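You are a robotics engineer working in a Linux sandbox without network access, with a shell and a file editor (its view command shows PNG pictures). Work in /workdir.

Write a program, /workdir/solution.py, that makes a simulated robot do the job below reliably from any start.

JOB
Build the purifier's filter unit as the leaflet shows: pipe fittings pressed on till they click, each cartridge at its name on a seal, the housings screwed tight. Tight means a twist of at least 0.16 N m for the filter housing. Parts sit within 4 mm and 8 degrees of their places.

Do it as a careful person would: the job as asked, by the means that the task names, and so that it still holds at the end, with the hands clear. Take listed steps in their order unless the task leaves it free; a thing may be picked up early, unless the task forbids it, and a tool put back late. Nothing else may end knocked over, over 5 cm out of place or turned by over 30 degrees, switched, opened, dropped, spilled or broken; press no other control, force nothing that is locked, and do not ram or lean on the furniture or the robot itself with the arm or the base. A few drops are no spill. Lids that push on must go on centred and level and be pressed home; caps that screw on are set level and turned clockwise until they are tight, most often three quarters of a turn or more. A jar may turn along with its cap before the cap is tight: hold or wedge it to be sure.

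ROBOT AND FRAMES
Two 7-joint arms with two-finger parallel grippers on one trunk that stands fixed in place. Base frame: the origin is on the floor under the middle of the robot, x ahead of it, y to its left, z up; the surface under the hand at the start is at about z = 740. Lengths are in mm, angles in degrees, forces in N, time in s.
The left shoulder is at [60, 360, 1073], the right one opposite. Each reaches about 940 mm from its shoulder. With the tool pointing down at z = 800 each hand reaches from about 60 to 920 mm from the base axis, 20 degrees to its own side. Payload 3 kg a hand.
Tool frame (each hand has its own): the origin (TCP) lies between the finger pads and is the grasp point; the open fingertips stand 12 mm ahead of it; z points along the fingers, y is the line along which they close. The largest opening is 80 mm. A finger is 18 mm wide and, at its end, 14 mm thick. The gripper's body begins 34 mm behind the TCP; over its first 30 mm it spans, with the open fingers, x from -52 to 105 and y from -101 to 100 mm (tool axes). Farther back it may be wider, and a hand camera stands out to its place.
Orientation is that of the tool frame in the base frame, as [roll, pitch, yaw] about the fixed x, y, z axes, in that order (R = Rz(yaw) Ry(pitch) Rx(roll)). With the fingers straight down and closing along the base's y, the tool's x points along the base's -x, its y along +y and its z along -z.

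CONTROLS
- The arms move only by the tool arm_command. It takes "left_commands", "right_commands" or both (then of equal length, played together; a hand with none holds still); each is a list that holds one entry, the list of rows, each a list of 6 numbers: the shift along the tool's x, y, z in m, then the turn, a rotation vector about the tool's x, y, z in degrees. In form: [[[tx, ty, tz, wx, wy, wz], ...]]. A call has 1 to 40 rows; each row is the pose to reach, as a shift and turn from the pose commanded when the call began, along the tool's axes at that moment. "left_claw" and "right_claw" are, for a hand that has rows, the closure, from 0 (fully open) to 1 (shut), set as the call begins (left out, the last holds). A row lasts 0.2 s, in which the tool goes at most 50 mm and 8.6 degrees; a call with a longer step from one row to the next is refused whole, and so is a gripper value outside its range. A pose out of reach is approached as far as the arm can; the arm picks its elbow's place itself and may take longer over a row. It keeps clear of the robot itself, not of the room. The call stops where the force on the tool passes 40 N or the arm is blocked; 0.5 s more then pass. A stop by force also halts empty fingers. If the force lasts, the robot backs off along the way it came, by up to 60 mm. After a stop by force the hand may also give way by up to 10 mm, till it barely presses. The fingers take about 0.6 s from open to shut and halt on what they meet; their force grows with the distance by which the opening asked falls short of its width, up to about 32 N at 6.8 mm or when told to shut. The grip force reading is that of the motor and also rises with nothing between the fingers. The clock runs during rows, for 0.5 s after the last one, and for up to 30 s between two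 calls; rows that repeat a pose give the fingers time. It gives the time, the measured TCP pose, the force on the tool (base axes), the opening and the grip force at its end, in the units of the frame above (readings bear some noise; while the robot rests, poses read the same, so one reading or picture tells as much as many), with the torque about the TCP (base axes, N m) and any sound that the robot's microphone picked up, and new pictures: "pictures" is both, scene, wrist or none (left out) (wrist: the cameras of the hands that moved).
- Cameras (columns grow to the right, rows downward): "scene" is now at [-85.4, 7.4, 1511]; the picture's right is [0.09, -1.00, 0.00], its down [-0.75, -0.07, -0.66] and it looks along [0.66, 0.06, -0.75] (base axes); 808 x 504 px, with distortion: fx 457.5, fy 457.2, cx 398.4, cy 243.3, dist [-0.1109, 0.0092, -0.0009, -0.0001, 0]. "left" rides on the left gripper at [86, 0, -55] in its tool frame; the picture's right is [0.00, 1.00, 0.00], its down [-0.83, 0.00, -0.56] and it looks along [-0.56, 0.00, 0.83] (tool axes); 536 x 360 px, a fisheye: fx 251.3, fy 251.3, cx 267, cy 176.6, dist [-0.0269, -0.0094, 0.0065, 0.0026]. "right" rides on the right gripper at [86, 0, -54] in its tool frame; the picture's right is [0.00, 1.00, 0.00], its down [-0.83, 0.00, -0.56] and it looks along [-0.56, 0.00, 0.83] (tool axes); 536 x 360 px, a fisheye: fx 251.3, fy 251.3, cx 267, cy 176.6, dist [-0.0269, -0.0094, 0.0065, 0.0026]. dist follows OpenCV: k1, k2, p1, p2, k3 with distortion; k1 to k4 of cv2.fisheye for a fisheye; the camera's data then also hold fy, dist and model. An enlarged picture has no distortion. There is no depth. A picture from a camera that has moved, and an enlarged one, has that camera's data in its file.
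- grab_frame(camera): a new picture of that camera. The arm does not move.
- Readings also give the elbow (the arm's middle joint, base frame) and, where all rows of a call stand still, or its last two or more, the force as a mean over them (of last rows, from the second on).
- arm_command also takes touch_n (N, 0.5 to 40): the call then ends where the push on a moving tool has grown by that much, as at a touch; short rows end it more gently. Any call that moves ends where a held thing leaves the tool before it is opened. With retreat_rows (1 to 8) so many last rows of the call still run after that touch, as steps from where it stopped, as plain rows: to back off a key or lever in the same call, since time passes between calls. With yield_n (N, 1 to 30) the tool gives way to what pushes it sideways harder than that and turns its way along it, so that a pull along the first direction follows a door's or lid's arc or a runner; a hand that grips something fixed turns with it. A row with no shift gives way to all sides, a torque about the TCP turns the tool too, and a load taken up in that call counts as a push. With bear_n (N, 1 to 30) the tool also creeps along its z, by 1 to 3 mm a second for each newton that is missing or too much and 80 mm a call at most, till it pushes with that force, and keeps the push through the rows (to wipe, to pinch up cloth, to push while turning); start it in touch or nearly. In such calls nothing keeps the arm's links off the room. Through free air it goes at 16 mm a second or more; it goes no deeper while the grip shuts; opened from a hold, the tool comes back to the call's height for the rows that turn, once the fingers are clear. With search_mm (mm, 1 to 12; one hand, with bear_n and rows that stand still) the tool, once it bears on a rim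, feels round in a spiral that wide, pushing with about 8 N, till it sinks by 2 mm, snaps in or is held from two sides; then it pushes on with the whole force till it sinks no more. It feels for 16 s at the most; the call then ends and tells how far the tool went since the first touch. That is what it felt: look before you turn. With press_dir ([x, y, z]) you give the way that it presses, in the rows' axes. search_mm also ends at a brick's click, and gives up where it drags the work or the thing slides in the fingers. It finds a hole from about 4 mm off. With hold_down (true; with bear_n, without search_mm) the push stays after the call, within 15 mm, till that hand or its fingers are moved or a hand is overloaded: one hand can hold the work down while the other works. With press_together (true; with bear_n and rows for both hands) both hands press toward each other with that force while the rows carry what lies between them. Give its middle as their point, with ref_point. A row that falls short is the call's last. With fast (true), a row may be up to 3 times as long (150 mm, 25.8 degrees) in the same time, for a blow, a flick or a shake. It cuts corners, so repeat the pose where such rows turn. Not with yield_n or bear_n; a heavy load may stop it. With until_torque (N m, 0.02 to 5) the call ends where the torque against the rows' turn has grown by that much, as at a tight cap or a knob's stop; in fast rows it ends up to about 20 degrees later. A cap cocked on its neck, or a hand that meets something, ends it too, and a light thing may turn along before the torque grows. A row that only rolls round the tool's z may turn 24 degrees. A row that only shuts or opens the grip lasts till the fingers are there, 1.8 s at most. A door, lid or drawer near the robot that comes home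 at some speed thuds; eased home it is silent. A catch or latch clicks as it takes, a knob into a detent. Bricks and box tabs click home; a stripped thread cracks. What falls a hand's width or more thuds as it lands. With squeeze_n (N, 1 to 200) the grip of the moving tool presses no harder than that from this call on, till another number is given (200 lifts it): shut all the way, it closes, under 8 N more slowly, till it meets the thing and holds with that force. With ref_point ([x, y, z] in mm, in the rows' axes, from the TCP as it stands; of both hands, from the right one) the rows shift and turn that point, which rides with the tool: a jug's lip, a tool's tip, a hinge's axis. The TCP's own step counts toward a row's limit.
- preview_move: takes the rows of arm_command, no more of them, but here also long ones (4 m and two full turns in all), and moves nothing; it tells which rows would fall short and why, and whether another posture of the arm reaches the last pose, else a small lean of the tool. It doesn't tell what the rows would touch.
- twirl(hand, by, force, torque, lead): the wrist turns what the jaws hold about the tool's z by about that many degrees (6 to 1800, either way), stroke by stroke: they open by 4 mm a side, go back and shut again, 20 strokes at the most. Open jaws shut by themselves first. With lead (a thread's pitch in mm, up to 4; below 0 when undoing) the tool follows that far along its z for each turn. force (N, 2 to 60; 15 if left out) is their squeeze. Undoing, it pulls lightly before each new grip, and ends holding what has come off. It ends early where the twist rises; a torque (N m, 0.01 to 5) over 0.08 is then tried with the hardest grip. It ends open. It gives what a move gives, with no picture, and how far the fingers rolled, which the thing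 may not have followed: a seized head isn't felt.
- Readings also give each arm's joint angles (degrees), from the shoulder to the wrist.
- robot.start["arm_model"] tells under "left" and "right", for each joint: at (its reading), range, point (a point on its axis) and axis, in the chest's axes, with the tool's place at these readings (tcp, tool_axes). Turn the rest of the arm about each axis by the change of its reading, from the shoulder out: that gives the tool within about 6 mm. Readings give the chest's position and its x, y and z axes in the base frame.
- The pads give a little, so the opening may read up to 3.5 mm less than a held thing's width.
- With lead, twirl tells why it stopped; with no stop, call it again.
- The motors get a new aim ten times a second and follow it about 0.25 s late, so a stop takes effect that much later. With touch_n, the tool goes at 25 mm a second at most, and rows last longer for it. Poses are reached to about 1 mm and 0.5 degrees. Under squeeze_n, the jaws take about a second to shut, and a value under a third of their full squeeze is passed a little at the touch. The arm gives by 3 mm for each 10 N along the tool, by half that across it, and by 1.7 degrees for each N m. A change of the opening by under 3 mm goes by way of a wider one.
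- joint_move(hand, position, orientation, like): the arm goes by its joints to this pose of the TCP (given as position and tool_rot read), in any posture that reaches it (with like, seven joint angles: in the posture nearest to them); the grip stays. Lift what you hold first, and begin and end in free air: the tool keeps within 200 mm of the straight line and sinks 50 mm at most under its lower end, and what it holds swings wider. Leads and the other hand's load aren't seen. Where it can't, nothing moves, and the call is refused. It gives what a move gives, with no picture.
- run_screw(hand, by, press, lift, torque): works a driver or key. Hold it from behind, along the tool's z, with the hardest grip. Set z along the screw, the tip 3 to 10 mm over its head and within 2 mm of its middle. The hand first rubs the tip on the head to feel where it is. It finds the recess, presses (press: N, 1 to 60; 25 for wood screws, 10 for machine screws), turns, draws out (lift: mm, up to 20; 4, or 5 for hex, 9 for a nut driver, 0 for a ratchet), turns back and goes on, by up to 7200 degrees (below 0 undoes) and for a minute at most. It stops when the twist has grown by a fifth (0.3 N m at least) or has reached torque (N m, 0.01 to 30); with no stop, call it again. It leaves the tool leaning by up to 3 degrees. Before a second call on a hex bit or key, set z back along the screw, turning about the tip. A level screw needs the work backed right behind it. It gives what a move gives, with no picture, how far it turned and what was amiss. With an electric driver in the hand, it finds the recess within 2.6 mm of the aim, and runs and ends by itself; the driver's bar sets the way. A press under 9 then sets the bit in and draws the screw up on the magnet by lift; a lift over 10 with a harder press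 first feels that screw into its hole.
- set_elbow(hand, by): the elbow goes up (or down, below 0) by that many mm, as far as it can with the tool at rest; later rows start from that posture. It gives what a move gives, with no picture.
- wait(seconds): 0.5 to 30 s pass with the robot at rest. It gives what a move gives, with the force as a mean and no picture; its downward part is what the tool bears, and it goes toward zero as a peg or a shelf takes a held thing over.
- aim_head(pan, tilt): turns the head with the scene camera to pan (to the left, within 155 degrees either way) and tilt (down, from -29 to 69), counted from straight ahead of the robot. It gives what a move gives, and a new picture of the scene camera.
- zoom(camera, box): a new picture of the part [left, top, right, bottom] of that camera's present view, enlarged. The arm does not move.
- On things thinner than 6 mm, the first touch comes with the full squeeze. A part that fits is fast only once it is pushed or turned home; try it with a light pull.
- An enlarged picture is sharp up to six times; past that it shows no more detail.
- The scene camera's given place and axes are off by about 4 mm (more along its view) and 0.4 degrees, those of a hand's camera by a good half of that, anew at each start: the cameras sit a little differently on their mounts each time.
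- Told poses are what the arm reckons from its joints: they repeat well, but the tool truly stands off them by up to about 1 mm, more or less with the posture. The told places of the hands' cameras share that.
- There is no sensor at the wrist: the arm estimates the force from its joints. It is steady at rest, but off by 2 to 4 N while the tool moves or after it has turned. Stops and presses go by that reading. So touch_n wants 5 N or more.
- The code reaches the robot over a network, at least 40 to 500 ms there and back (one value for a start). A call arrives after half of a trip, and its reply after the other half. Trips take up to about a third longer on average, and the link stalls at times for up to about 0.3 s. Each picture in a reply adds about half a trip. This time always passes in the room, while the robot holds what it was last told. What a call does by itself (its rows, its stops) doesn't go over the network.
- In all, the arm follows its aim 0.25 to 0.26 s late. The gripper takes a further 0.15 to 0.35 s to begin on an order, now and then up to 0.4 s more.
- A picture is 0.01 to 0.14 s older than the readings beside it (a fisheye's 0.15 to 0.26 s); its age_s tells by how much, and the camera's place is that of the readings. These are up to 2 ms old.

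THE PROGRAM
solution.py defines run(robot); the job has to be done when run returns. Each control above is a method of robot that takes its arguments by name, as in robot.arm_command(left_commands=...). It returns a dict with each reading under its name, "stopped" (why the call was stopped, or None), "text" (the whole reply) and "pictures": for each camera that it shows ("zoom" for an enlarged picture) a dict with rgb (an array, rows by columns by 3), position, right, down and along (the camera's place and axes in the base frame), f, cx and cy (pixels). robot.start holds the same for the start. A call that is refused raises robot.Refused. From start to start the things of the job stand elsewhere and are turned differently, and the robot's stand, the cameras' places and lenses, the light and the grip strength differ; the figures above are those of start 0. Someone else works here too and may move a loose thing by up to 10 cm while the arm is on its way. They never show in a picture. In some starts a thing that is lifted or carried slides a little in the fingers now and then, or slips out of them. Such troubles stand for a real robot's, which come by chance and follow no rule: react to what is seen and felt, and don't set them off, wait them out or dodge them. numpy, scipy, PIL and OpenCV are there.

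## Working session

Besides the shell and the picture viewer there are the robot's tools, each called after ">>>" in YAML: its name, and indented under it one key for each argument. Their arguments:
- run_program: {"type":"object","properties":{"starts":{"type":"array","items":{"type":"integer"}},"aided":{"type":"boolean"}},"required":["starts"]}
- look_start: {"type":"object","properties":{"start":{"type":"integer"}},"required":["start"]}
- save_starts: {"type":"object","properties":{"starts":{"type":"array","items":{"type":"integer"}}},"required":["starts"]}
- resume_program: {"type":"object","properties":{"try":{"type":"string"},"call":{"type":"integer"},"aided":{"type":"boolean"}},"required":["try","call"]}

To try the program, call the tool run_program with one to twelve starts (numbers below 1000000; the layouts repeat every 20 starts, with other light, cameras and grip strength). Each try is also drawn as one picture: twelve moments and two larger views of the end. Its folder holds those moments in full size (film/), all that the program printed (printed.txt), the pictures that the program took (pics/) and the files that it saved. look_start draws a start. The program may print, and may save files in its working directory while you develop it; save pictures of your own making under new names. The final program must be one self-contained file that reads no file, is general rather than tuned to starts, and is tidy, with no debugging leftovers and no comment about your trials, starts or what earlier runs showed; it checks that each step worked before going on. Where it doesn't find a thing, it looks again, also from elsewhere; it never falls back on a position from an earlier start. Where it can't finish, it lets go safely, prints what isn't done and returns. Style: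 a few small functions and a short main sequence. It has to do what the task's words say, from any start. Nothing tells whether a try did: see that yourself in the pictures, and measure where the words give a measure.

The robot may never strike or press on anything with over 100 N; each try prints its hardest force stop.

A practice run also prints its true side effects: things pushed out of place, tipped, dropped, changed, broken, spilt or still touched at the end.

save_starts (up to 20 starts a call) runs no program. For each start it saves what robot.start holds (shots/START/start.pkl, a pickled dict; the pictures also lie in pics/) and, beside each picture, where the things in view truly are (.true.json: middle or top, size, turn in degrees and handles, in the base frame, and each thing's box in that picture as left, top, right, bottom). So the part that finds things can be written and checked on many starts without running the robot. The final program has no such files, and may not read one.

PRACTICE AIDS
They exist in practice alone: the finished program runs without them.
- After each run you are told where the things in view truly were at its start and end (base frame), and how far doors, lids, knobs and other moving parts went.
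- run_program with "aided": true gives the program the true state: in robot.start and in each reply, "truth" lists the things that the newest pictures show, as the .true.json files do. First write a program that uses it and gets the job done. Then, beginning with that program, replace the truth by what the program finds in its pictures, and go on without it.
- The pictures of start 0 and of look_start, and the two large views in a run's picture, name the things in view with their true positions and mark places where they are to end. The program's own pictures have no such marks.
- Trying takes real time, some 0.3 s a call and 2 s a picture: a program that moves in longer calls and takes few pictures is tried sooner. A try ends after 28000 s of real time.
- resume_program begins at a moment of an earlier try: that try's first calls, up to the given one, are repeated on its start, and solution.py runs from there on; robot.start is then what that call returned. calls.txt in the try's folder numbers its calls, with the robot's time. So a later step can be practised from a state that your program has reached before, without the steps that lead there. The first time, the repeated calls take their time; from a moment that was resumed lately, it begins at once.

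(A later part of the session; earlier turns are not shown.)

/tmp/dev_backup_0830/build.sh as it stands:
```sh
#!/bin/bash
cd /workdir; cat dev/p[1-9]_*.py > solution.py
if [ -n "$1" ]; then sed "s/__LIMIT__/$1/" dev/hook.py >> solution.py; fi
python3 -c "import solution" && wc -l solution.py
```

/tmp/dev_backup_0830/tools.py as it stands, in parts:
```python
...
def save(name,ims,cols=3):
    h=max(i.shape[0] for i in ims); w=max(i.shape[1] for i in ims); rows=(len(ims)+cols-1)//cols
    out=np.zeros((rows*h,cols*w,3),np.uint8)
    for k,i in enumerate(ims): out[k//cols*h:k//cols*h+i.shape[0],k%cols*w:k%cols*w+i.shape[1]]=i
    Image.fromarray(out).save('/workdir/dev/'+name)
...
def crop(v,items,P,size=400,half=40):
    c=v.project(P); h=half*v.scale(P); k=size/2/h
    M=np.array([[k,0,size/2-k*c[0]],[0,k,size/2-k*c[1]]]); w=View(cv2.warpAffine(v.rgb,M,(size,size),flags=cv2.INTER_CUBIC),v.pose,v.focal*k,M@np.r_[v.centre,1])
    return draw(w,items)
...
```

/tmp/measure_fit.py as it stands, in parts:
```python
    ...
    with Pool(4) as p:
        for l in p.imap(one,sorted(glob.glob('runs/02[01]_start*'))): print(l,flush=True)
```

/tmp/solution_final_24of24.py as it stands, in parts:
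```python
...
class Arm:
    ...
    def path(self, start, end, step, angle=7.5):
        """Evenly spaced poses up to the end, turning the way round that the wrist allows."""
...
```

>>> run_program:
  starts: [800,801,802,803,805,807,808,810,811,814,817,819]

```text
start 800: the program ran to its end; ended at 1212 s after 738 calls; force stops 0; side effects: none; picture: runs/034_start800/film.png
truly, at the start (base frame, mm): filter base middle [683.0, 13.0, 774.0], turned -90.0 degrees; rubber seal middle [479.0, 130.0, 745.0], turned -145.0 degrees; sediment cartridge middle [569.0, -233.0, 776.0], turned -21.0 degrees; rubber seal middle [568.0, -41.0, 745.0], turned 40.0 degrees; carbon cartridge middle [527.0, 293.0, 776.0], turned -108.0 degrees; rubber seal middle [557.0, 177.0, 745.0], turned -178.0 degrees; membrane cartridge middle [583.0, 84.0, 776.0], turned 85.0 degrees; rubber seal middle [405.0, -273.0, 745.0], turned 121.0 degrees; mineral cartridge middle [648.0, -281.0, 776.0], turned -151.0 degrees; filter housing middle [653.0, 265.0, 800.0], turned -149.0 degrees; filter housing middle [745.0, -219.0, 800.0], turned -83.0 degrees; filter housing middle [743.0, 238.0, 800.0], turned -101.0 degrees; filter housing middle [838.0, -296.0, 800.0], turned -135.0 degrees; link pipe middle [528.0, -103.0, 757.0], turned 5.0 degrees; link pipe middle [426.0, 12.0, 757.0], turned 24.0 degrees; link pipe middle [470.0, -103.0, 757.0], turned -95.0 degrees
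truly, at the end (base frame, mm): filter base middle [683.0, 14.0, 774.0], turned -90.0 degrees; rubber seal middle [707.0, 125.0, 785.0], turned -55.0 degrees; sediment cartridge middle [707.0, 124.0, 826.0], turned 9.0 degrees; rubber seal middle [707.0, -97.0, 785.0], turned 101.0 degrees; carbon cartridge middle [707.0, 51.0, 826.0], turned -108.0 degrees; rubber seal middle [707.0, 50.0, 785.0], turned 151.0 degrees; membrane cartridge middle [707.0, -23.0, 826.0], turned 25.0 degrees; rubber seal middle [707.0, -24.0, 785.0], turned 151.0 degrees; mineral cartridge middle [707.0, -97.0, 826.0], turned -135.0 degrees; filter housing middle [707.0, 51.0, 828.0], turned 16.0 degrees; filter housing middle [707.0, -23.0, 828.0], turned 111.0 degrees; filter housing middle [707.0, 125.0, 828.0], turned 79.0 degrees; filter housing middle [707.0, -97.0, 828.0], turned 59.0 degrees; link pipe middle [641.0, 14.0, 785.0], turned 89.0 degrees; link pipe middle [641.0, 88.0, 785.0], turned 90.0 degrees; link pipe middle [641.0, -60.0, 785.0], turned -90.0 degrees
fitted: link pipe
fitted: link pipe
fitted: link pipe
setback: the base is not where it was
fitted: orange elbow
fitted: blue elbow
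fitted: restrictor
fitted: seal
fitted: seal
fitted: seal
fitted: seal
fitted: sediment cartridge
fitted: carbon cartridge
fitted: membrane cartridge
fitted: mineral cartridge
the housing bears a twist of 0.56 N m
fitted: housing
the housing bears a twist of 0.40 N m
fitted: housing
the housing bears a twist of 0.33 N m
fitted: housing
the housing bears a twist of 0.27 N m
fitted: housing

start 801: the program ran to its end; ended at 1136 s after 689 calls; force stops 0; side effects: none; picture: runs/034_start801/film.png
truly, at the start (base frame, mm): filter base middle [682.0, -6.0, 774.0], turned -89.0 degrees; rubber seal middle [538.0, 144.0, 745.0], turned -72.0 degrees; sediment cartridge middle [555.0, -159.0, 776.0], turned 134.0 degrees; rubber seal middle [437.0, -246.0, 745.0], turned 74.0 degrees; carbon cartridge middle [676.0, 294.0, 776.0], turned -136.0 degrees; rubber seal middle [357.0, 158.0, 745.0], turned 156.0 degrees; membrane cartridge middle [661.0, 208.0, 776.0], turned -52.0 degrees; rubber seal middle [602.0, -327.0, 745.0], turned -56.0 degrees; mineral cartridge middle [752.0, -299.0, 776.0], turned -157.0 degrees; filter housing middle [766.0, 196.0, 800.0], turned -101.0 degrees; filter housing middle [615.0, -252.0, 800.0], turned 131.0 degrees; filter housing middle [780.0, 300.0, 800.0], turned -169.0 degrees; filter housing middle [839.0, -330.0, 800.0], turned 79.0 degrees; link pipe middle [518.0, 89.0, 757.0], turned -142.0 degrees; link pipe middle [469.0, -109.0, 757.0], turned 68.0 degrees; link pipe middle [383.0, -127.0, 757.0], turned -63.0 degrees
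truly, at the end (base frame, mm): filter base middle [682.0, -9.0, 774.0], turned -89.0 degrees; rubber seal middle [704.0, 29.0, 785.0], turned -115.0 degrees; sediment cartridge middle [703.0, 102.0, 826.0], turned 166.0 degrees; rubber seal middle [702.0, 103.0, 785.0], turned 91.0 degrees; carbon cartridge middle [705.0, 29.0, 826.0], turned 165.0 degrees; rubber seal middle [707.0, -45.0, 785.0], turned 65.0 degrees; membrane cartridge middle [707.0, -45.0, 826.0], turned -114.0 degrees; rubber seal middle [709.0, -119.0, 785.0], turned 80.0 degrees; mineral cartridge middle [709.0, -119.0, 826.0], turned 130.0 degrees; filter housing middle [703.0, 103.0, 828.0], turned 66.0 degrees; filter housing middle [707.0, -45.0, 828.0], turned -32.0 degrees; filter housing middle [705.0, 29.0, 828.0], turned -18.0 degrees; filter housing middle [708.0, -119.0, 828.0], turned -85.0 degrees; link pipe middle [638.0, 64.0, 785.0], turned -88.0 degrees; link pipe middle [642.0, -84.0, 785.0], turned 92.0 degrees; link pipe middle [640.0, -10.0, 785.0], turned -89.0 degrees
fitted: link pipe
fitted: link pipe
fitted: link pipe
setback: the orange elbow is not where it was
fitted: orange elbow
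fitted: blue elbow
fitted: restrictor
fitted: seal
fitted: seal
fitted: seal
fitted: seal
fitted: sediment cartridge
fitted: carbon cartridge
fitted: membrane cartridge
fitted: mineral cartridge
the housing bears a twist of 0.59 N m
fitted: housing
the housing bears a twist of 0.53 N m
fitted: housing
the housing bears a twist of 0.55 N m
fitted: housing
the housing bears a twist of 0.63 N m
fitted: housing

start 802: the program ran to its end; ended at 1047 s after 598 calls; force stops 0; side effects: none; picture: runs/034_start802/film.png
truly, at the start (base frame, mm): filter base middle [705.0, 125.0, 774.0], turned -87.0 degrees; rubber seal middle [454.0, 280.0, 745.0], turned -109.0 degrees; sediment cartridge middle [559.0, 4.0, 776.0], turned 13.0 degrees; rubber seal middle [381.0, -19.0, 745.0], turned -63.0 degrees; carbon cartridge middle [560.0, 379.0, 776.0], turned 165.0 degrees; rubber seal middle [507.0, 436.0, 745.0], turned -11.0 degrees; membrane cartridge middle [546.0, 257.0, 776.0], turned -32.0 degrees; rubber seal middle [409.0, -76.0, 745.0], turned -146.0 degrees; mineral cartridge middle [507.0, -96.0, 776.0], turned 70.0 degrees; filter housing middle [666.0, 393.0, 800.0], turned -142.0 degrees; filter housing middle [701.0, -99.0, 800.0], turned -80.0 degrees; filter housing middle [758.0, 464.0, 800.0], turned 20.0 degrees; filter housing middle [847.0, -86.0, 800.0], turned 116.0 degrees; link pipe middle [473.0, 217.0, 757.0], turned 140.0 degrees; link pipe middle [581.0, 151.0, 757.0], turned -80.0 degrees; link pipe middle [547.0, 67.0, 757.0], turned -111.0 degrees
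truly, at the end (base frame, mm): filter base middle [706.0, 124.0, 774.0], turned -88.0 degrees; rubber seal middle [726.0, 236.0, 785.0], turned -136.0 degrees; sediment cartridge middle [726.0, 236.0, 826.0], turned 0.0 degrees; rubber seal middle [728.0, 162.0, 785.0], turned -31.0 degrees; carbon cartridge middle [728.0, 162.0, 826.0], turned 122.0 degrees; rubber seal middle [735.0, 14.0, 785.0], turned -175.0 degrees; membrane cartridge middle [731.0, 88.0, 826.0], turned -46.0 degrees; rubber seal middle [732.0, 88.0, 785.0], turned -68.0 degrees; mineral cartridge middle [734.0, 15.0, 826.0], turned 89.0 degrees; filter housing middle [725.0, 236.0, 828.0], turned 25.0 degrees; filter housing middle [728.0, 162.0, 828.0], turned 147.0 degrees; filter housing middle [731.0, 88.0, 828.0], turned 158.0 degrees; filter housing middle [734.0, 15.0, 828.0], turned -31.0 degrees; link pipe middle [667.0, 49.0, 785.0], turned 93.0 degrees; link pipe middle [661.0, 197.0, 785.0], turned -88.0 degrees; link pipe middle [664.0, 123.0, 785.0], turned -87.0 degrees
fitted: link pipe
fitted: link pipe
fitted: link pipe
fitted: orange elbow
fitted: blue elbow
fitted: restrictor
fitted: seal
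fitted: seal
fitted: seal
fitted: seal
fitted: sediment cartridge
fitted: carbon cartridge
fitted: membrane cartridge
fitted: mineral cartridge
the housing bears a twist of 0.45 N m
fitted: housing
the housing bears a twist of 0.60 N m
fitted: housing
the housing bears a twist of 0.64 N m
fitted: housing
the housing bears a twist of 0.61 N m
fitted: housing

start 803: the program ran to its end; ended at 1580 s after 772 calls; force stops 0; side effects: none; picture: runs/034_start803/film.png
truly, at the start (base frame, mm): filter base middle [797.0, 44.0, 774.0], turned -89.0 degrees; rubber seal middle [519.0, 167.0, 745.0], turned 114.0 degrees; sediment cartridge middle [664.0, -126.0, 776.0], turned -121.0 degrees; rubber seal middle [551.0, -209.0, 745.0], turned -37.0 degrees; carbon cartridge middle [704.0, 333.0, 776.0], turned -23.0 degrees; rubber seal middle [657.0, 254.0, 745.0], turned 92.0 degrees; membrane cartridge middle [677.0, 185.0, 776.0], turned 7.0 degrees; rubber seal middle [603.0, -227.0, 745.0], turned -176.0 degrees; mineral cartridge middle [713.0, -258.0, 776.0], turned 18.0 degrees; filter housing middle [756.0, 249.0, 800.0], turned -84.0 degrees; filter housing middle [761.0, -177.0, 800.0], turned -172.0 degrees; filter housing middle [808.0, 354.0, 800.0], turned 100.0 degrees; filter housing middle [847.0, -182.0, 800.0], turned -171.0 degrees; link pipe middle [680.0, 28.0, 757.0], turned -10.0 degrees; link pipe middle [686.0, 107.0, 757.0], turned 78.0 degrees; link pipe middle [546.0, -25.0, 757.0], turned 110.0 degrees
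truly, at the end (base frame, mm): filter base middle [714.0, 40.0, 774.0], turned -80.0 degrees; rubber seal middle [718.0, 153.0, 785.0], turned 109.0 degrees; sediment cartridge middle [718.0, 153.0, 826.0], turned -125.0 degrees; rubber seal middle [731.0, 81.0, 785.0], turned -58.0 degrees; carbon cartridge middle [731.0, 80.0, 826.0], turned -53.0 degrees; rubber seal middle [758.0, -65.0, 785.0], turned -47.0 degrees; membrane cartridge middle [744.0, 8.0, 826.0], turned -102.0 degrees; rubber seal middle [745.0, 8.0, 785.0], turned -43.0 degrees; mineral cartridge middle [758.0, -65.0, 826.0], turned 27.0 degrees; filter housing middle [718.0, 153.0, 828.0], turned 92.0 degrees; filter housing middle [744.0, 8.0, 828.0], turned 33.0 degrees; filter housing middle [731.0, 81.0, 828.0], turned -100.0 degrees; filter housing middle [758.0, -65.0, 828.0], turned 49.0 degrees; link pipe middle [659.0, 105.0, 785.0], turned 101.0 degrees; link pipe middle [673.0, 32.0, 785.0], turned 101.0 degrees; link pipe middle [686.0, -40.0, 785.0], turned 100.0 degrees
fitted: link pipe
fitted: link pipe
fitted: link pipe
fitted: orange elbow
fitted: blue elbow
fitted: restrictor
fitted: seal
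fitted: seal
setback: the seal is not where it was
fitted: seal
setback: stopped in row 14 (left hand): the held thing left the tool; the commanded pose is now the measured one
fitted: seal
fitted: sediment cartridge
fitted: carbon cartridge
fitted: membrane cartridge
fitted: mineral cartridge
the housing bears a twist of 0.43 N m
fitted: housing
the housing bears a twist of 0.45 N m
fitted: housing
the housing bears a twist of 0.62 N m
fitted: housing
the housing bears a twist of 0.65 N m
fitted: housing

start 805: the program ran to its end; ended at 1116 s after 601 calls; force stops 0; side effects: none; picture: runs/034_start805/film.png
truly, at the start (base frame, mm): filter base middle [725.0, 135.0, 774.0], turned -90.0 degrees; rubber seal middle [597.0, 300.0, 745.0], turned 76.0 degrees; sediment cartridge middle [599.0, -44.0, 776.0], turned 137.0 degrees; rubber seal middle [434.0, 7.0, 745.0], turned 66.0 degrees; carbon cartridge middle [593.0, 428.0, 776.0], turned 83.0 degrees; rubber seal middle [499.0, 379.0, 745.0], turned -66.0 degrees; membrane cartridge middle [585.0, 196.0, 776.0], turned -9.0 degrees; rubber seal middle [529.0, -94.0, 745.0], turned -7.0 degrees; mineral cartridge middle [625.0, -151.0, 776.0], turned -73.0 degrees; filter housing middle [754.0, 363.0, 800.0], turned 157.0 degrees; filter housing middle [724.0, -119.0, 800.0], turned 148.0 degrees; filter housing middle [853.0, 384.0, 800.0], turned 87.0 degrees; filter housing middle [822.0, -101.0, 800.0], turned 18.0 degrees; link pipe middle [480.0, 308.0, 757.0], turned -122.0 degrees; link pipe middle [495.0, 238.0, 757.0], turned -144.0 degrees; link pipe middle [482.0, 164.0, 757.0], turned -21.0 degrees
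truly, at the end (base frame, mm): filter base middle [723.0, 135.0, 774.0], turned -90.0 degrees; rubber seal middle [748.0, 245.0, 785.0], turned 60.0 degrees; sediment cartridge middle [748.0, 246.0, 826.0], turned 152.0 degrees; rubber seal middle [747.0, 97.0, 785.0], turned 98.0 degrees; carbon cartridge middle [747.0, 171.0, 826.0], turned 97.0 degrees; rubber seal middle [747.0, 172.0, 785.0], turned -81.0 degrees; membrane cartridge middle [747.0, 97.0, 826.0], turned -10.0 degrees; rubber seal middle [747.0, 24.0, 785.0], turned 97.0 degrees; mineral cartridge middle [747.0, 23.0, 826.0], turned -29.0 degrees; filter housing middle [748.0, 246.0, 828.0], turned -39.0 degrees; filter housing middle [747.0, 98.0, 828.0], turned -33.0 degrees; filter housing middle [747.0, 172.0, 828.0], turned -139.0 degrees; filter housing middle [746.0, 24.0, 828.0], turned -177.0 degrees; link pipe middle [681.0, 209.0, 785.0], turned -90.0 degrees; link pipe middle [681.0, 61.0, 785.0], turned -90.0 degrees; link pipe middle [681.0, 135.0, 785.0], turned -90.0 degrees
fitted: link pipe
fitted: link pipe
fitted: link pipe
fitted: orange elbow
fitted: blue elbow
fitted: restrictor
fitted: seal
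fitted: seal
fitted: seal
fitted: seal
fitted: sediment cartridge
fitted: carbon cartridge
fitted: membrane cartridge
fitted: mineral cartridge
the housing bears a twist of 0.25 N m
fitted: housing
the housing bears a twist of 0.40 N m
fitted: housing
the housing bears a twist of 0.36 N m
fitted: housing
the housing bears a twist of 0.22 N m
fitted: housing

start 807: the program ran to its end; ended at 1100 s after 650 calls; force stops 0; side effects: none; picture: runs/034_start807/film.png
truly, at the start (base frame, mm): filter base middle [675.0, 185.0, 774.0], turned -90.0 degrees; rubber seal middle [506.0, 472.0, 745.0], turned -59.0 degrees; sediment cartridge middle [550.0, 97.0, 776.0], turned -22.0 degrees; rubber seal middle [375.0, 16.0, 745.0], turned -132.0 degrees; carbon cartridge middle [701.0, 460.0, 776.0], turned 119.0 degrees; rubber seal middle [351.0, 348.0, 745.0], turned -156.0 degrees; membrane cartridge middle [553.0, 354.0, 776.0], turned -165.0 degrees; rubber seal middle [363.0, -95.0, 745.0], turned 40.0 degrees; mineral cartridge middle [554.0, -104.0, 776.0], turned 99.0 degrees; filter housing middle [649.0, 385.0, 800.0], turned -86.0 degrees; filter housing middle [663.0, -37.0, 800.0], turned -146.0 degrees; filter housing middle [767.0, 423.0, 800.0], turned 0.0 degrees; filter housing middle [831.0, -98.0, 800.0], turned -15.0 degrees; link pipe middle [505.0, 216.0, 757.0], turned -119.0 degrees; link pipe middle [435.0, 262.0, 757.0], turned 171.0 degrees; link pipe middle [395.0, 141.0, 757.0], turned 91.0 degrees
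truly, at the end (base frame, mm): filter base middle [674.0, 184.0, 774.0], turned -91.0 degrees; rubber seal middle [699.0, 294.0, 785.0], turned -165.0 degrees; sediment cartridge middle [700.0, 294.0, 826.0], turned 6.0 degrees; rubber seal middle [698.0, 146.0, 785.0], turned -163.0 degrees; carbon cartridge middle [699.0, 220.0, 826.0], turned 87.0 degrees; rubber seal middle [697.0, 73.0, 785.0], turned 158.0 degrees; membrane cartridge middle [698.0, 146.0, 826.0], turned 180.0 degrees; rubber seal middle [698.0, 220.0, 785.0], turned 84.0 degrees; mineral cartridge middle [697.0, 72.0, 826.0], turned 113.0 degrees; filter housing middle [699.0, 220.0, 828.0], turned 79.0 degrees; filter housing middle [698.0, 146.0, 828.0], turned 64.0 degrees; filter housing middle [700.0, 294.0, 828.0], turned 180.0 degrees; filter housing middle [697.0, 73.0, 828.0], turned -165.0 degrees; link pipe middle [633.0, 258.0, 785.0], turned 89.0 degrees; link pipe middle [631.0, 110.0, 785.0], turned 89.0 degrees; link pipe middle [632.0, 184.0, 785.0], turned 89.0 degrees
fitted: link pipe
fitted: link pipe
fitted: link pipe
setback: the orange elbow is not where it was
fitted: orange elbow
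fitted: blue elbow
fitted: restrictor
fitted: seal
fitted: seal
fitted: seal
fitted: seal
fitted: sediment cartridge
fitted: carbon cartridge
fitted: membrane cartridge
fitted: mineral cartridge
the housing bears a twist of 0.56 N m
fitted: housing
the housing bears a twist of 0.83 N m
fitted: housing
the housing bears a twist of 0.38 N m
fitted: housing
the housing bears a twist of 0.94 N m
fitted: housing

start 808: the program ran to its end; ended at 1185 s after 716 calls; force stops 0; side effects: none; picture: runs/034_start808/film.png
truly, at the start (base frame, mm): filter base middle [747.0, 71.0, 774.0], turned -84.0 degrees; rubber seal middle [601.0, 183.0, 745.0], turned 88.0 degrees; sediment cartridge middle [600.0, 47.0, 776.0], turned -26.0 degrees; rubber seal middle [523.0, -42.0, 745.0], turned 167.0 degrees; carbon cartridge middle [615.0, 360.0, 776.0], turned -36.0 degrees; rubber seal middle [419.0, 295.0, 745.0], turned 15.0 degrees; membrane cartridge middle [653.0, 283.0, 776.0], turned -69.0 degrees; rubber seal middle [476.0, -124.0, 745.0], turned -156.0 degrees; mineral cartridge middle [663.0, -266.0, 776.0], turned 20.0 degrees; filter housing middle [766.0, 288.0, 800.0], turned -147.0 degrees; filter housing middle [777.0, -155.0, 800.0], turned -50.0 degrees; filter housing middle [929.0, 349.0, 800.0], turned 173.0 degrees; filter housing middle [806.0, -254.0, 800.0], turned -21.0 degrees; link pipe middle [497.0, 150.0, 757.0], turned 49.0 degrees; link pipe middle [516.0, 54.0, 757.0], turned 88.0 degrees; link pipe middle [566.0, -22.0, 757.0], turned -93.0 degrees
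truly, at the end (base frame, mm): filter base middle [712.0, 69.0, 774.0], turned -81.0 degrees; rubber seal middle [754.0, -37.0, 785.0], turned 130.0 degrees; sediment cartridge middle [718.0, 183.0, 826.0], turned -20.0 degrees; rubber seal middle [718.0, 183.0, 785.0], turned -141.0 degrees; carbon cartridge middle [729.0, 110.0, 826.0], turned -26.0 degrees; rubber seal middle [742.0, 37.0, 785.0], turned -35.0 degrees; membrane cartridge middle [742.0, 36.0, 826.0], turned 151.0 degrees; rubber seal middle [730.0, 110.0, 785.0], turned -144.0 degrees; mineral cartridge middle [754.0, -36.0, 826.0], turned -1.0 degrees; filter housing middle [718.0, 183.0, 828.0], turned 12.0 degrees; filter housing middle [742.0, 37.0, 828.0], turned 109.0 degrees; filter housing middle [730.0, 110.0, 828.0], turned -43.0 degrees; filter housing middle [754.0, -36.0, 828.0], turned 169.0 degrees; link pipe middle [659.0, 136.0, 785.0], turned 100.0 degrees; link pipe middle [683.0, -10.0, 785.0], turned 100.0 degrees; link pipe middle [671.0, 63.0, 785.0], turned -81.0 degrees
fitted: link pipe
fitted: link pipe
fitted: link pipe
fitted: orange elbow
setback: things stand otherwise than planned
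setback: things stand otherwise than planned
setback: things stand otherwise than planned
fitted: blue elbow
fitted: restrictor
fitted: seal
fitted: seal
fitted: seal
fitted: seal
fitted: sediment cartridge
fitted: carbon cartridge
fitted: membrane cartridge
fitted: mineral cartridge
the housing bears a twist of 0.71 N m
fitted: housing
the housing bears a twist of 0.71 N m
fitted: housing
the housing bears a twist of 0.65 N m
fitted: housing
the housing bears a twist of 0.66 N m
fitted: housing

start 810: the program ran to its end; ended at 1181 s after 652 calls; force stops 0; side effects: none; picture: runs/034_start810/film.png
truly, at the start (base frame, mm): filter base middle [715.0, 107.0, 774.0], turned -106.0 degrees; rubber seal middle [396.0, 212.0, 745.0], turned 26.0 degrees; sediment cartridge middle [548.0, -2.0, 776.0], turned -40.0 degrees; rubber seal middle [351.0, 121.0, 745.0], turned -172.0 degrees; carbon cartridge middle [598.0, 402.0, 776.0], turned 150.0 degrees; rubber seal middle [438.0, 436.0, 745.0], turned 100.0 degrees; membrane cartridge middle [532.0, 307.0, 776.0], turned 7.0 degrees; rubber seal middle [493.0, -99.0, 745.0], turned 34.0 degrees; mineral cartridge middle [556.0, -159.0, 776.0], turned 108.0 degrees; filter housing middle [690.0, 340.0, 800.0], turned -93.0 degrees; filter housing middle [674.0, -116.0, 800.0], turned 73.0 degrees; filter housing middle [856.0, 413.0, 800.0], turned 25.0 degrees; filter housing middle [798.0, -155.0, 800.0], turned -54.0 degrees; link pipe middle [534.0, 225.0, 757.0], turned 100.0 degrees; link pipe middle [500.0, 124.0, 757.0], turned -45.0 degrees; link pipe middle [483.0, 220.0, 757.0], turned 58.0 degrees
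truly, at the end (base frame, mm): filter base middle [715.0, 107.0, 774.0], turned -107.0 degrees; rubber seal middle [770.0, 207.0, 785.0], turned 40.0 degrees; sediment cartridge middle [770.0, 206.0, 826.0], turned -26.0 degrees; rubber seal middle [749.0, 136.0, 785.0], turned -143.0 degrees; carbon cartridge middle [748.0, 136.0, 826.0], turned 133.0 degrees; rubber seal middle [727.0, 65.0, 785.0], turned -36.0 degrees; membrane cartridge middle [728.0, 65.0, 826.0], turned 5.0 degrees; rubber seal middle [707.0, -6.0, 785.0], turned 18.0 degrees; mineral cartridge middle [706.0, -5.0, 826.0], turned 121.0 degrees; filter housing middle [770.0, 207.0, 828.0], turned 70.0 degrees; filter housing middle [749.0, 136.0, 828.0], turned -79.0 degrees; filter housing middle [727.0, 65.0, 828.0], turned 128.0 degrees; filter housing middle [706.0, -6.0, 828.0], turned 139.0 degrees; link pipe middle [654.0, 48.0, 785.0], turned 73.0 degrees; link pipe middle [696.0, 190.0, 785.0], turned -107.0 degrees; link pipe middle [675.0, 119.0, 785.0], turned -106.0 degrees
fitted: link pipe
fitted: link pipe
fitted: link pipe
fitted: orange elbow
fitted: blue elbow
fitted: restrictor
fitted: seal
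fitted: seal
fitted: seal
fitted: seal
fitted: sediment cartridge
fitted: carbon cartridge
fitted: membrane cartridge
fitted: mineral cartridge
the housing bears a twist of 0.38 N m
fitted: housing
the housing bears a twist of 0.36 N m
fitted: housing
the housing bears a twist of 0.45 N m
fitted: housing
the housing bears a twist of 0.56 N m
fitted: housing

start 811: the program ran to its end; ended at 1360 s after 701 calls; force stops 0; side effects: none; picture: runs/034_start811/film.png
truly, at the start (base frame, mm): filter base middle [743.0, 30.0, 774.0], turned -78.0 degrees; rubber seal middle [552.0, 68.0, 745.0], turned -51.0 degrees; sediment cartridge middle [623.0, -175.0, 776.0], turned 7.0 degrees; rubber seal middle [502.0, -145.0, 745.0], turned -20.0 degrees; carbon cartridge middle [623.0, 353.0, 776.0], turned -18.0 degrees; rubber seal middle [477.0, 203.0, 745.0], turned -15.0 degrees; membrane cartridge middle [584.0, 159.0, 776.0], turned 73.0 degrees; rubber seal middle [456.0, -256.0, 745.0], turned -146.0 degrees; mineral cartridge middle [591.0, -263.0, 776.0], turned -56.0 degrees; filter housing middle [743.0, 262.0, 800.0], turned 115.0 degrees; filter housing middle [725.0, -202.0, 800.0], turned 57.0 degrees; filter housing middle [827.0, 244.0, 800.0], turned -97.0 degrees; filter housing middle [818.0, -237.0, 800.0], turned 3.0 degrees; link pipe middle [579.0, 220.0, 757.0], turned -13.0 degrees; link pipe middle [478.0, 29.0, 757.0], turned -31.0 degrees; link pipe middle [601.0, -48.0, 757.0], turned -31.0 degrees
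truly, at the end (base frame, mm): filter base middle [702.0, 31.0, 774.0], turned -73.0 degrees; rubber seal middle [736.0, 3.0, 785.0], turned -3.0 degrees; sediment cartridge middle [693.0, 144.0, 826.0], turned 38.0 degrees; rubber seal middle [714.0, 73.0, 785.0], turned -32.0 degrees; carbon cartridge middle [714.0, 74.0, 826.0], turned -17.0 degrees; rubber seal middle [693.0, 144.0, 785.0], turned -13.0 degrees; membrane cartridge middle [735.0, 2.0, 826.0], turned 121.0 degrees; rubber seal middle [757.0, -68.0, 785.0], turned -131.0 degrees; mineral cartridge middle [758.0, -68.0, 826.0], turned -69.0 degrees; filter housing middle [692.0, 144.0, 828.0], turned -63.0 degrees; filter housing middle [714.0, 74.0, 828.0], turned -62.0 degrees; filter housing middle [757.0, -68.0, 828.0], turned 41.0 degrees; filter housing middle [735.0, 3.0, 828.0], turned -160.0 degrees; link pipe middle [662.0, 19.0, 785.0], turned -73.0 degrees; link pipe middle [683.0, -52.0, 785.0], turned -73.0 degrees; link pipe middle [640.0, 90.0, 785.0], turned -72.0 degrees
fitted: link pipe
fitted: link pipe
fitted: link pipe
fitted: orange elbow
fitted: blue elbow
fitted: restrictor
fitted: seal
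fitted: seal
fitted: seal
fitted: seal
fitted: sediment cartridge
fitted: carbon cartridge
fitted: membrane cartridge
fitted: mineral cartridge
the housing bears a twist of 0.77 N m
fitted: housing
the housing bears a twist of 0.55 N m
fitted: housing
the housing bears a twist of 0.34 N m
fitted: housing
the housing bears a twist of 0.42 N m
fitted: housing

start 814: the program ran to its end; ended at 1111 s after 664 calls; force stops 0; side effects: none; picture: runs/034_start814/film.png
truly, at the start (base frame, mm): filter base middle [683.0, 138.0, 774.0], turned -94.0 degrees; rubber seal middle [501.0, 197.0, 745.0], turned -1.0 degrees; sediment cartridge middle [576.0, -82.0, 776.0], turned 15.0 degrees; rubber seal middle [557.0, -148.0, 745.0], turned -22.0 degrees; carbon cartridge middle [552.0, 450.0, 776.0], turned 49.0 degrees; rubber seal middle [452.0, 325.0, 745.0], turned -80.0 degrees; membrane cartridge middle [547.0, 357.0, 776.0], turned 101.0 degrees; rubber seal middle [424.0, -154.0, 745.0], turned -42.0 degrees; mineral cartridge middle [637.0, -174.0, 776.0], turned -165.0 degrees; filter housing middle [637.0, 356.0, 800.0], turned -91.0 degrees; filter housing middle [680.0, -90.0, 800.0], turned -90.0 degrees; filter housing middle [727.0, 374.0, 800.0], turned -96.0 degrees; filter housing middle [771.0, -163.0, 800.0], turned -90.0 degrees; link pipe middle [563.0, 192.0, 757.0], turned 121.0 degrees; link pipe middle [533.0, 87.0, 757.0], turned 64.0 degrees; link pipe middle [368.0, 124.0, 757.0], turned -112.0 degrees
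truly, at the end (base frame, mm): filter base middle [681.0, 137.0, 774.0], turned -94.0 degrees; rubber seal middle [707.0, 172.0, 785.0], turned -23.0 degrees; sediment cartridge middle [712.0, 246.0, 826.0], turned 56.0 degrees; rubber seal middle [697.0, 24.0, 785.0], turned 35.0 degrees; carbon cartridge middle [707.0, 172.0, 826.0], turned 43.0 degrees; rubber seal middle [712.0, 247.0, 785.0], turned -129.0 degrees; membrane cartridge middle [703.0, 98.0, 826.0], turned 82.0 degrees; rubber seal middle [702.0, 98.0, 785.0], turned -90.0 degrees; mineral cartridge middle [698.0, 25.0, 826.0], turned -154.0 degrees; filter housing middle [707.0, 172.0, 828.0], turned 70.0 degrees; filter housing middle [702.0, 98.0, 828.0], turned 146.0 degrees; filter housing middle [712.0, 246.0, 828.0], turned 95.0 degrees; filter housing middle [697.0, 25.0, 828.0], turned 101.0 degrees; link pipe middle [644.0, 214.0, 785.0], turned 86.0 degrees; link pipe middle [639.0, 140.0, 785.0], turned 86.0 degrees; link pipe middle [634.0, 66.0, 785.0], turned -94.0 degrees
fitted: link pipe
fitted: link pipe
fitted: link pipe
fitted: orange elbow
fitted: blue elbow
fitted: restrictor
fitted: seal
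setback: the seal is not where it was
fitted: seal
fitted: seal
fitted: seal
fitted: sediment cartridge
fitted: carbon cartridge
fitted: membrane cartridge
fitted: mineral cartridge
the housing bears a twist of 0.26 N m
fitted: housing
the housing bears a twist of 0.49 N m
fitted: housing
the housing bears a twist of 0.48 N m
fitted: housing
the housing bears a twist of 0.62 N m
fitted: housing

start 817: the program ran to its end; ended at 1098 s after 586 calls; force stops 1, the hardest at 40 N; side effects: none; picture: runs/034_start817/film.png
truly, at the start (base frame, mm): filter base middle [701.0, 42.0, 774.0], turned 75.0 degrees; rubber seal middle [529.0, 154.0, 745.0], turned -150.0 degrees; sediment cartridge middle [519.0, -118.0, 776.0], turned 179.0 degrees; rubber seal middle [408.0, -146.0, 745.0], turned 80.0 degrees; carbon cartridge middle [547.0, 336.0, 776.0], turned -98.0 degrees; rubber seal middle [353.0, 223.0, 745.0], turned 51.0 degrees; membrane cartridge middle [643.0, 309.0, 776.0], turned 95.0 degrees; rubber seal middle [343.0, -92.0, 745.0], turned 97.0 degrees; mineral cartridge middle [527.0, -196.0, 776.0], turned -31.0 degrees; filter housing middle [726.0, 289.0, 800.0], turned -27.0 degrees; filter housing middle [701.0, -235.0, 800.0], turned -84.0 degrees; filter housing middle [829.0, 312.0, 800.0], turned -125.0 degrees; filter housing middle [775.0, -220.0, 800.0], turned 7.0 degrees; link pipe middle [555.0, 24.0, 757.0], turned -2.0 degrees; link pipe middle [552.0, 93.0, 757.0], turned 89.0 degrees; link pipe middle [484.0, -45.0, 757.0], turned -2.0 degrees
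truly, at the end (base frame, mm): filter base middle [699.0, 40.0, 774.0], turned 74.0 degrees; rubber seal middle [645.0, -60.0, 785.0], turned -166.0 degrees; sediment cartridge middle [646.0, -61.0, 826.0], turned 178.0 degrees; rubber seal middle [666.0, 10.0, 785.0], turned 124.0 degrees; carbon cartridge middle [666.0, 11.0, 826.0], turned -98.0 degrees; rubber seal middle [706.0, 153.0, 785.0], turned 36.0 degrees; membrane cartridge middle [686.0, 81.0, 826.0], turned 170.0 degrees; rubber seal middle [687.0, 82.0, 785.0], turned 172.0 degrees; mineral cartridge middle [707.0, 154.0, 826.0], turned -2.0 degrees; filter housing middle [686.0, 82.0, 828.0], turned 122.0 degrees; filter housing middle [646.0, -60.0, 828.0], turned 126.0 degrees; filter housing middle [706.0, 153.0, 828.0], turned 39.0 degrees; filter housing middle [666.0, 11.0, 828.0], turned -159.0 degrees; link pipe middle [740.0, 28.0, 785.0], turned -106.0 degrees; link pipe middle [720.0, -43.0, 785.0], turned 74.0 degrees; link pipe middle [760.0, 100.0, 785.0], turned -106.0 degrees
fitted: link pipe
fitted: link pipe
fitted: link pipe
fitted: orange elbow
fitted: blue elbow
fitted: restrictor
fitted: seal
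fitted: seal
fitted: seal
fitted: seal
fitted: sediment cartridge
fitted: carbon cartridge
fitted: membrane cartridge
fitted: mineral cartridge
the housing bears a twist of 0.62 N m
fitted: housing
the housing bears a twist of 0.42 N m
fitted: housing
the housing bears a twist of 0.47 N m
fitted: housing
the housing bears a twist of 0.50 N m
fitted: housing

start 819: the program ran to its end; ended at 1424 s after 703 calls; force stops 1, the hardest at 40 N; side effects: none; picture: runs/034_start819/film.png
truly, at the start (base frame, mm): filter base middle [712.0, 96.0, 774.0], turned -97.0 degrees; rubber seal middle [337.0, 155.0, 745.0], turned -21.0 degrees; sediment cartridge middle [570.0, -138.0, 776.0], turned 82.0 degrees; rubber seal middle [444.0, 57.0, 745.0], turned -52.0 degrees; carbon cartridge middle [397.0, 306.0, 776.0], turned -135.0 degrees; rubber seal middle [307.0, 252.0, 745.0], turned -46.0 degrees; membrane cartridge middle [584.0, 200.0, 776.0], turned -80.0 degrees; rubber seal middle [421.0, -75.0, 745.0], turned 0.0 degrees; mineral cartridge middle [657.0, -211.0, 776.0], turned 111.0 degrees; filter housing middle [664.0, 336.0, 800.0], turned -82.0 degrees; filter housing middle [673.0, -115.0, 800.0], turned -104.0 degrees; filter housing middle [776.0, 374.0, 800.0], turned -74.0 degrees; filter housing middle [792.0, -189.0, 800.0], turned 113.0 degrees; link pipe middle [507.0, 86.0, 757.0], turned -158.0 degrees; link pipe middle [482.0, 193.0, 757.0], turned -109.0 degrees; link pipe middle [545.0, -1.0, 757.0], turned 16.0 degrees
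truly, at the end (base frame, mm): filter base middle [708.0, 96.0, 774.0], turned -100.0 degrees; rubber seal middle [738.0, 128.0, 785.0], turned -75.0 degrees; sediment cartridge middle [751.0, 201.0, 826.0], turned 117.0 degrees; rubber seal middle [750.0, 201.0, 785.0], turned -91.0 degrees; carbon cartridge middle [738.0, 129.0, 826.0], turned 140.0 degrees; rubber seal middle [726.0, 55.0, 785.0], turned -131.0 degrees; membrane cartridge middle [725.0, 56.0, 826.0], turned -89.0 degrees; rubber seal middle [714.0, -17.0, 785.0], turned -84.0 degrees; mineral cartridge middle [713.0, -18.0, 826.0], turned 101.0 degrees; filter housing middle [750.0, 202.0, 828.0], turned 91.0 degrees; filter housing middle [713.0, -17.0, 828.0], turned 81.0 degrees; filter housing middle [725.0, 56.0, 828.0], turned 81.0 degrees; filter housing middle [738.0, 129.0, 828.0], turned -1.0 degrees; link pipe middle [667.0, 103.0, 785.0], turned -100.0 degrees; link pipe middle [654.0, 30.0, 785.0], turned 79.0 degrees; link pipe middle [679.0, 176.0, 785.0], turned 81.0 degrees
fitted: link pipe
fitted: link pipe
setback: things stand otherwise than planned
fitted: link pipe
setback: the fingers missed the part
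setback: things stand otherwise than planned
fitted: orange elbow
fitted: blue elbow
fitted: restrictor
fitted: seal
fitted: seal
fitted: seal
fitted: seal
fitted: sediment cartridge
fitted: carbon cartridge
fitted: membrane cartridge
fitted: mineral cartridge
the housing bears a twist of 0.59 N m
fitted: housing
the housing bears a twist of 0.50 N m
fitted: housing
the housing bears a twist of 0.30 N m
fitted: housing
the housing bears a twist of 0.65 N m
fitted: housing
```

```bash
cd /workdir; python - <<'E'
import re
s=open('/tmp/measure_fit.py').read()
s=re.sub(r"END=\{.*?\}\n", "END={800:(683,14,-90),801:(682,-9,-89),802:(706,124,-88),803:(714,40,-80),805:(723,135,-90),807:(674,184,-91),808:(712,69,-81),810:(715,107,-107),811:(702,31,-73),814:(681,137,-94),817:(699,40,74),819:(708,96,-100)}\n", s, flags=re.S)
s=s.replace("runs/02[01]_start*","runs/034_start*")
open('/tmp/measure_fit2.py','w').write(s)
E
timeout 560 python /tmp/measure_fit2.py; ls runs/034_start800/film
```

```text
034_start800  orange n= 5 off 1.1 mm yaw +1.4 | blue e n= 6 off 2.3 mm yaw -2.4 | restri n= 3 off 3.2 mm yaw -0.0
034_start801  orange n= 9 off 1.9 mm yaw +0.0 | blue e n= 9 off 1.5 mm yaw +0.8 | restri n=10 off 1.5 mm yaw +0.0
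034_start802  orange n= 1 off 1.1 mm yaw +0.4 | blue e n= 9 off 1.3 mm yaw +2.9 | restri n= 9 off 1.1 mm yaw +0.0
034_start803  orange n= 9 off 1.5 mm yaw +1.4 | blue e n= 2 off 0.6 mm yaw +3.6 | restri n=11 off 1.7 mm yaw -0.0
034_start805  orange n= 8 off 2.1 mm yaw +2.4 | blue e n=11 off 1.0 mm yaw -1.4 | restri n=16 off 1.6 mm yaw -0.0
034_start807  orange n= 0                     | blue e n= 6 off 1.0 mm yaw -1.4 | restri n= 7 off 1.9 mm yaw -0.0
034_start808  orange n= 3 off 2.3 mm yaw -0.6 | blue e n= 5 off 1.4 mm yaw -8.0 | restri n= 6 off 2.2 mm yaw -0.0
034_start810  orange n= 1 off 0.9 mm yaw -0.9 | blue e n= 4 off 1.7 mm yaw -6.2 | restri n= 3 off 0.6 mm yaw -0.0
034_start811  orange n= 6 off 1.5 mm yaw +0.7 | blue e n= 3 off 1.9 mm yaw +2.4 | restri n=10 off 1.8 mm yaw -0.0
034_start814  orange n= 0                     | blue e n= 8 off 2.0 mm yaw +2.5 | restri n= 5 off 2.6 mm yaw +0.0
034_start817  orange n= 4 off 1.9 mm yaw -0.9 | blue e n= 2 off 1.5 mm yaw -3.0 | restri n= 7 off 2.7 mm yaw +0.0
034_start819  orange n= 7 off 1.5 mm yaw -2.7 | blue e n= 6 off 1.7 mm yaw +1.9 | restri n= 8 off 1.3 mm yaw +0.0
00_0s.png
01_29s.png
02_87s.png
03_127s.png
04_201s.png
05_290s.png
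06_447s.png
07_616s.png
08_761s.png
09_889s.png
10_1094s.png
11_1212s.png
```

```bash
cd /workdir; python - <<'E'
import glob,os
from PIL import Image, ImageDraw
ds=sorted(glob.glob('runs/034_start*'))
W,H=520,390
im=Image.new('RGB',(W*3,H*4))
for i,d in enumerate(ds):
    f=sorted(glob.glob(d+'/film/*'))
    f=[x for x in f if x.endswith(('.png','.jpg'))][-1]
    p=Image.open(f).convert('RGB'); w,h=p.size
    p=p.crop((int(w*.33),int(h*.12),int(w*.67),int(h*.12)+int(w*.34*H/W))).resize((W,H),Image.LANCZOS)
    ImageDraw.Draw(p).text((4,4),d[-3:]+' '+os.path.basename(f),fill=(255,255,0))
    im.paste(p,(i%3*W,i//3*H))
im.save('/tmp/ends034.png')
E
```

```text
(no output)
```

View /tmp/ends034.png

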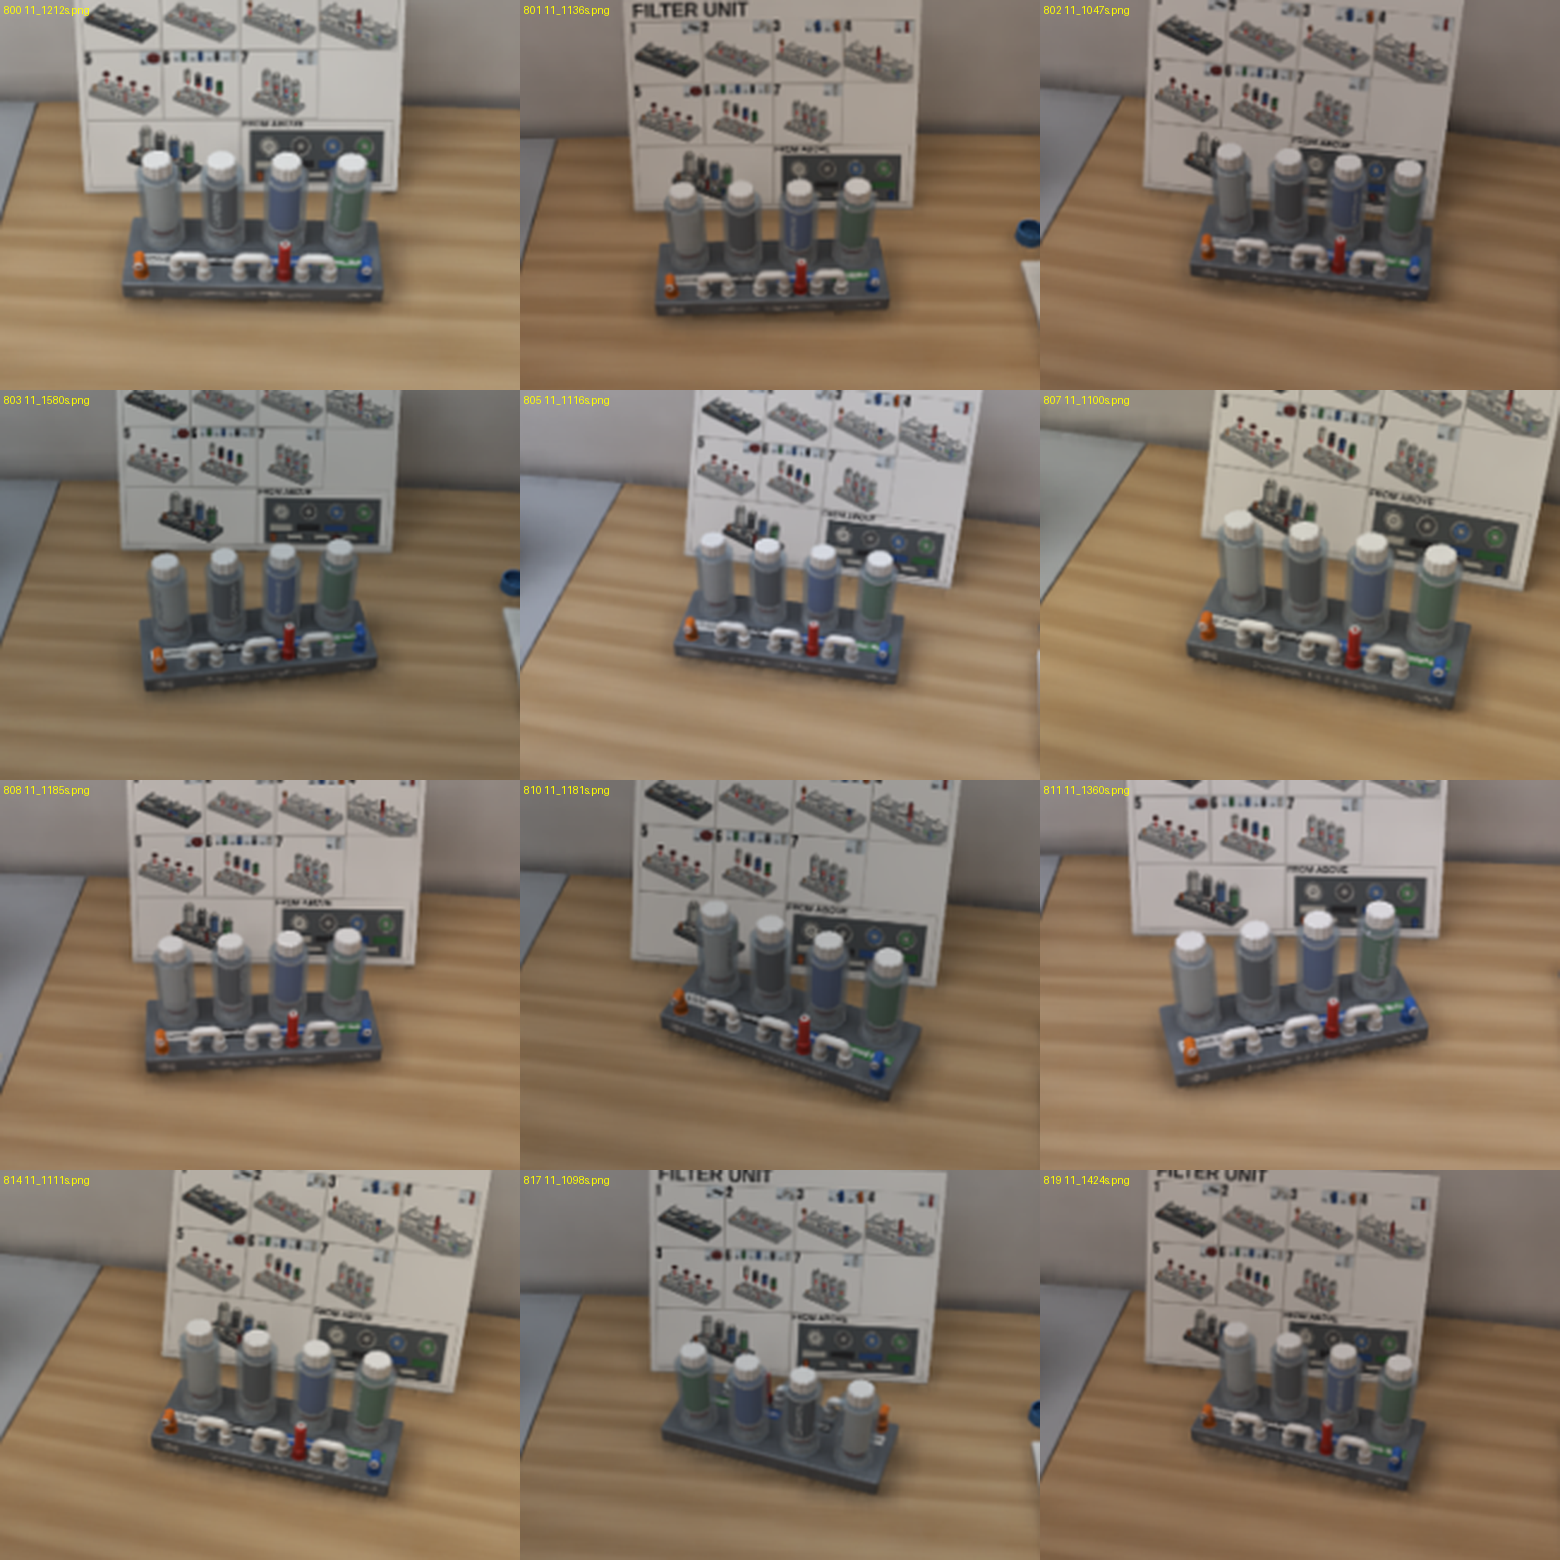

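```bash
cd /workdir; cat dev/hook_inspect.py; cat dev/resume.sh; tail -3 runs/034_start808/calls.txt runs/034_start810/calls.txt; ls -t /tmp/*.py | head -20
```

```text
# ---- development: look straight down on each elbow
import pickle
def run(robot):
    robot.start=dict(robot.start)
    robot.start['pictures']={c:robot.grab_frame(camera=c)['pictures'][c] for c in('scene','left','right')}
    bench=Bench(robot); world=bench.world
    for arm in bench.arms:
        arm.go(raised(arm.pose,max(arm.pose[2,3],1030)),step=20)
        arm.go(arm.home)
    free=[a for a in bench.arms if not (a.gap<40 and a.reply[a.side+'_gripper_force']>8)]
    middle=np.outer([0.27,0.73],bench.head.lens['rgb'].shape[1::-1]).ravel()
    print(world.find_base(bench.head.take(middle)),world.base[:3,3],bearing(world.base[:,0]))
    out=[]
    for kind in FITTINGS[1:3]:
        seat=world.base@kind.seats[0]
        arm=min(free,key=lambda a:np.linalg.norm(a.shoulder-seat[:3,3]))
        for other in bench.arms:
            if other is not arm: other.go(other.home)
        for yaw in (-30,30):
            att=pointing_down(yaw,0)
            off=att[:3,:3]@arm.eye[:3,3]
            tool=shift(seat[0,3]-off[0],seat[1,3]-off[1],905)@att
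            arm.go(raised(arm.pose,1000),raised(tool,1000),gap=80); arm.go(tool)
            wide=arm.look(around(seat,90)); world.find_base(wide,arm.screens())
            seat=world.base@kind.seats[0]
            tool=shift(seat[0,3]-off[0],seat[1,3]-off[1],905)@att; arm.go(tool)
            wide=arm.look(around(seat,90)); world.track_base(wide,arm.screens(),seat[:3,3])
            near=arm.look(around(seat,40))
            out.append((kind.name,world.base.copy(),[((v.rgb*255).clip(0,255).astype(np.uint8),v.pose,v.focal,v.centre) for v in (wide,near)]))
        arm.go(raised(arm.pose,1030))
    pickle.dump(out,open('inspect.pkl','wb'))
#!/bin/bash
# usage: resume.sh RUN CALL LIMIT
cd /workdir; dev/build.sh $3; sed "s/__RUN__/$1/; s/__CALL__/$2/" dev/hook_resume.py >> solution.py; python3 -c "import solution"
/tmp/measure_fit2.py
/tmp/solution_1410.py
/tmp/t710.py
/tmp/rel.py
/tmp/seq.py
/tmp/solution_1230.py
/tmp/elb4.py
/tmp/elb3.py
/tmp/elb2.py
/tmp/insp.py
/tmp/solution_final_24of24.py
/tmp/measure_one.py
/tmp/measure_fit.py
/tmp/mont_end.py
/tmp/solution_0830.py
/tmp/e5.py
/tmp/e4.py
/tmp/e3.py
/tmp/e2.py
/tmp/e1.pytail: option used in invalid context -- 3
```

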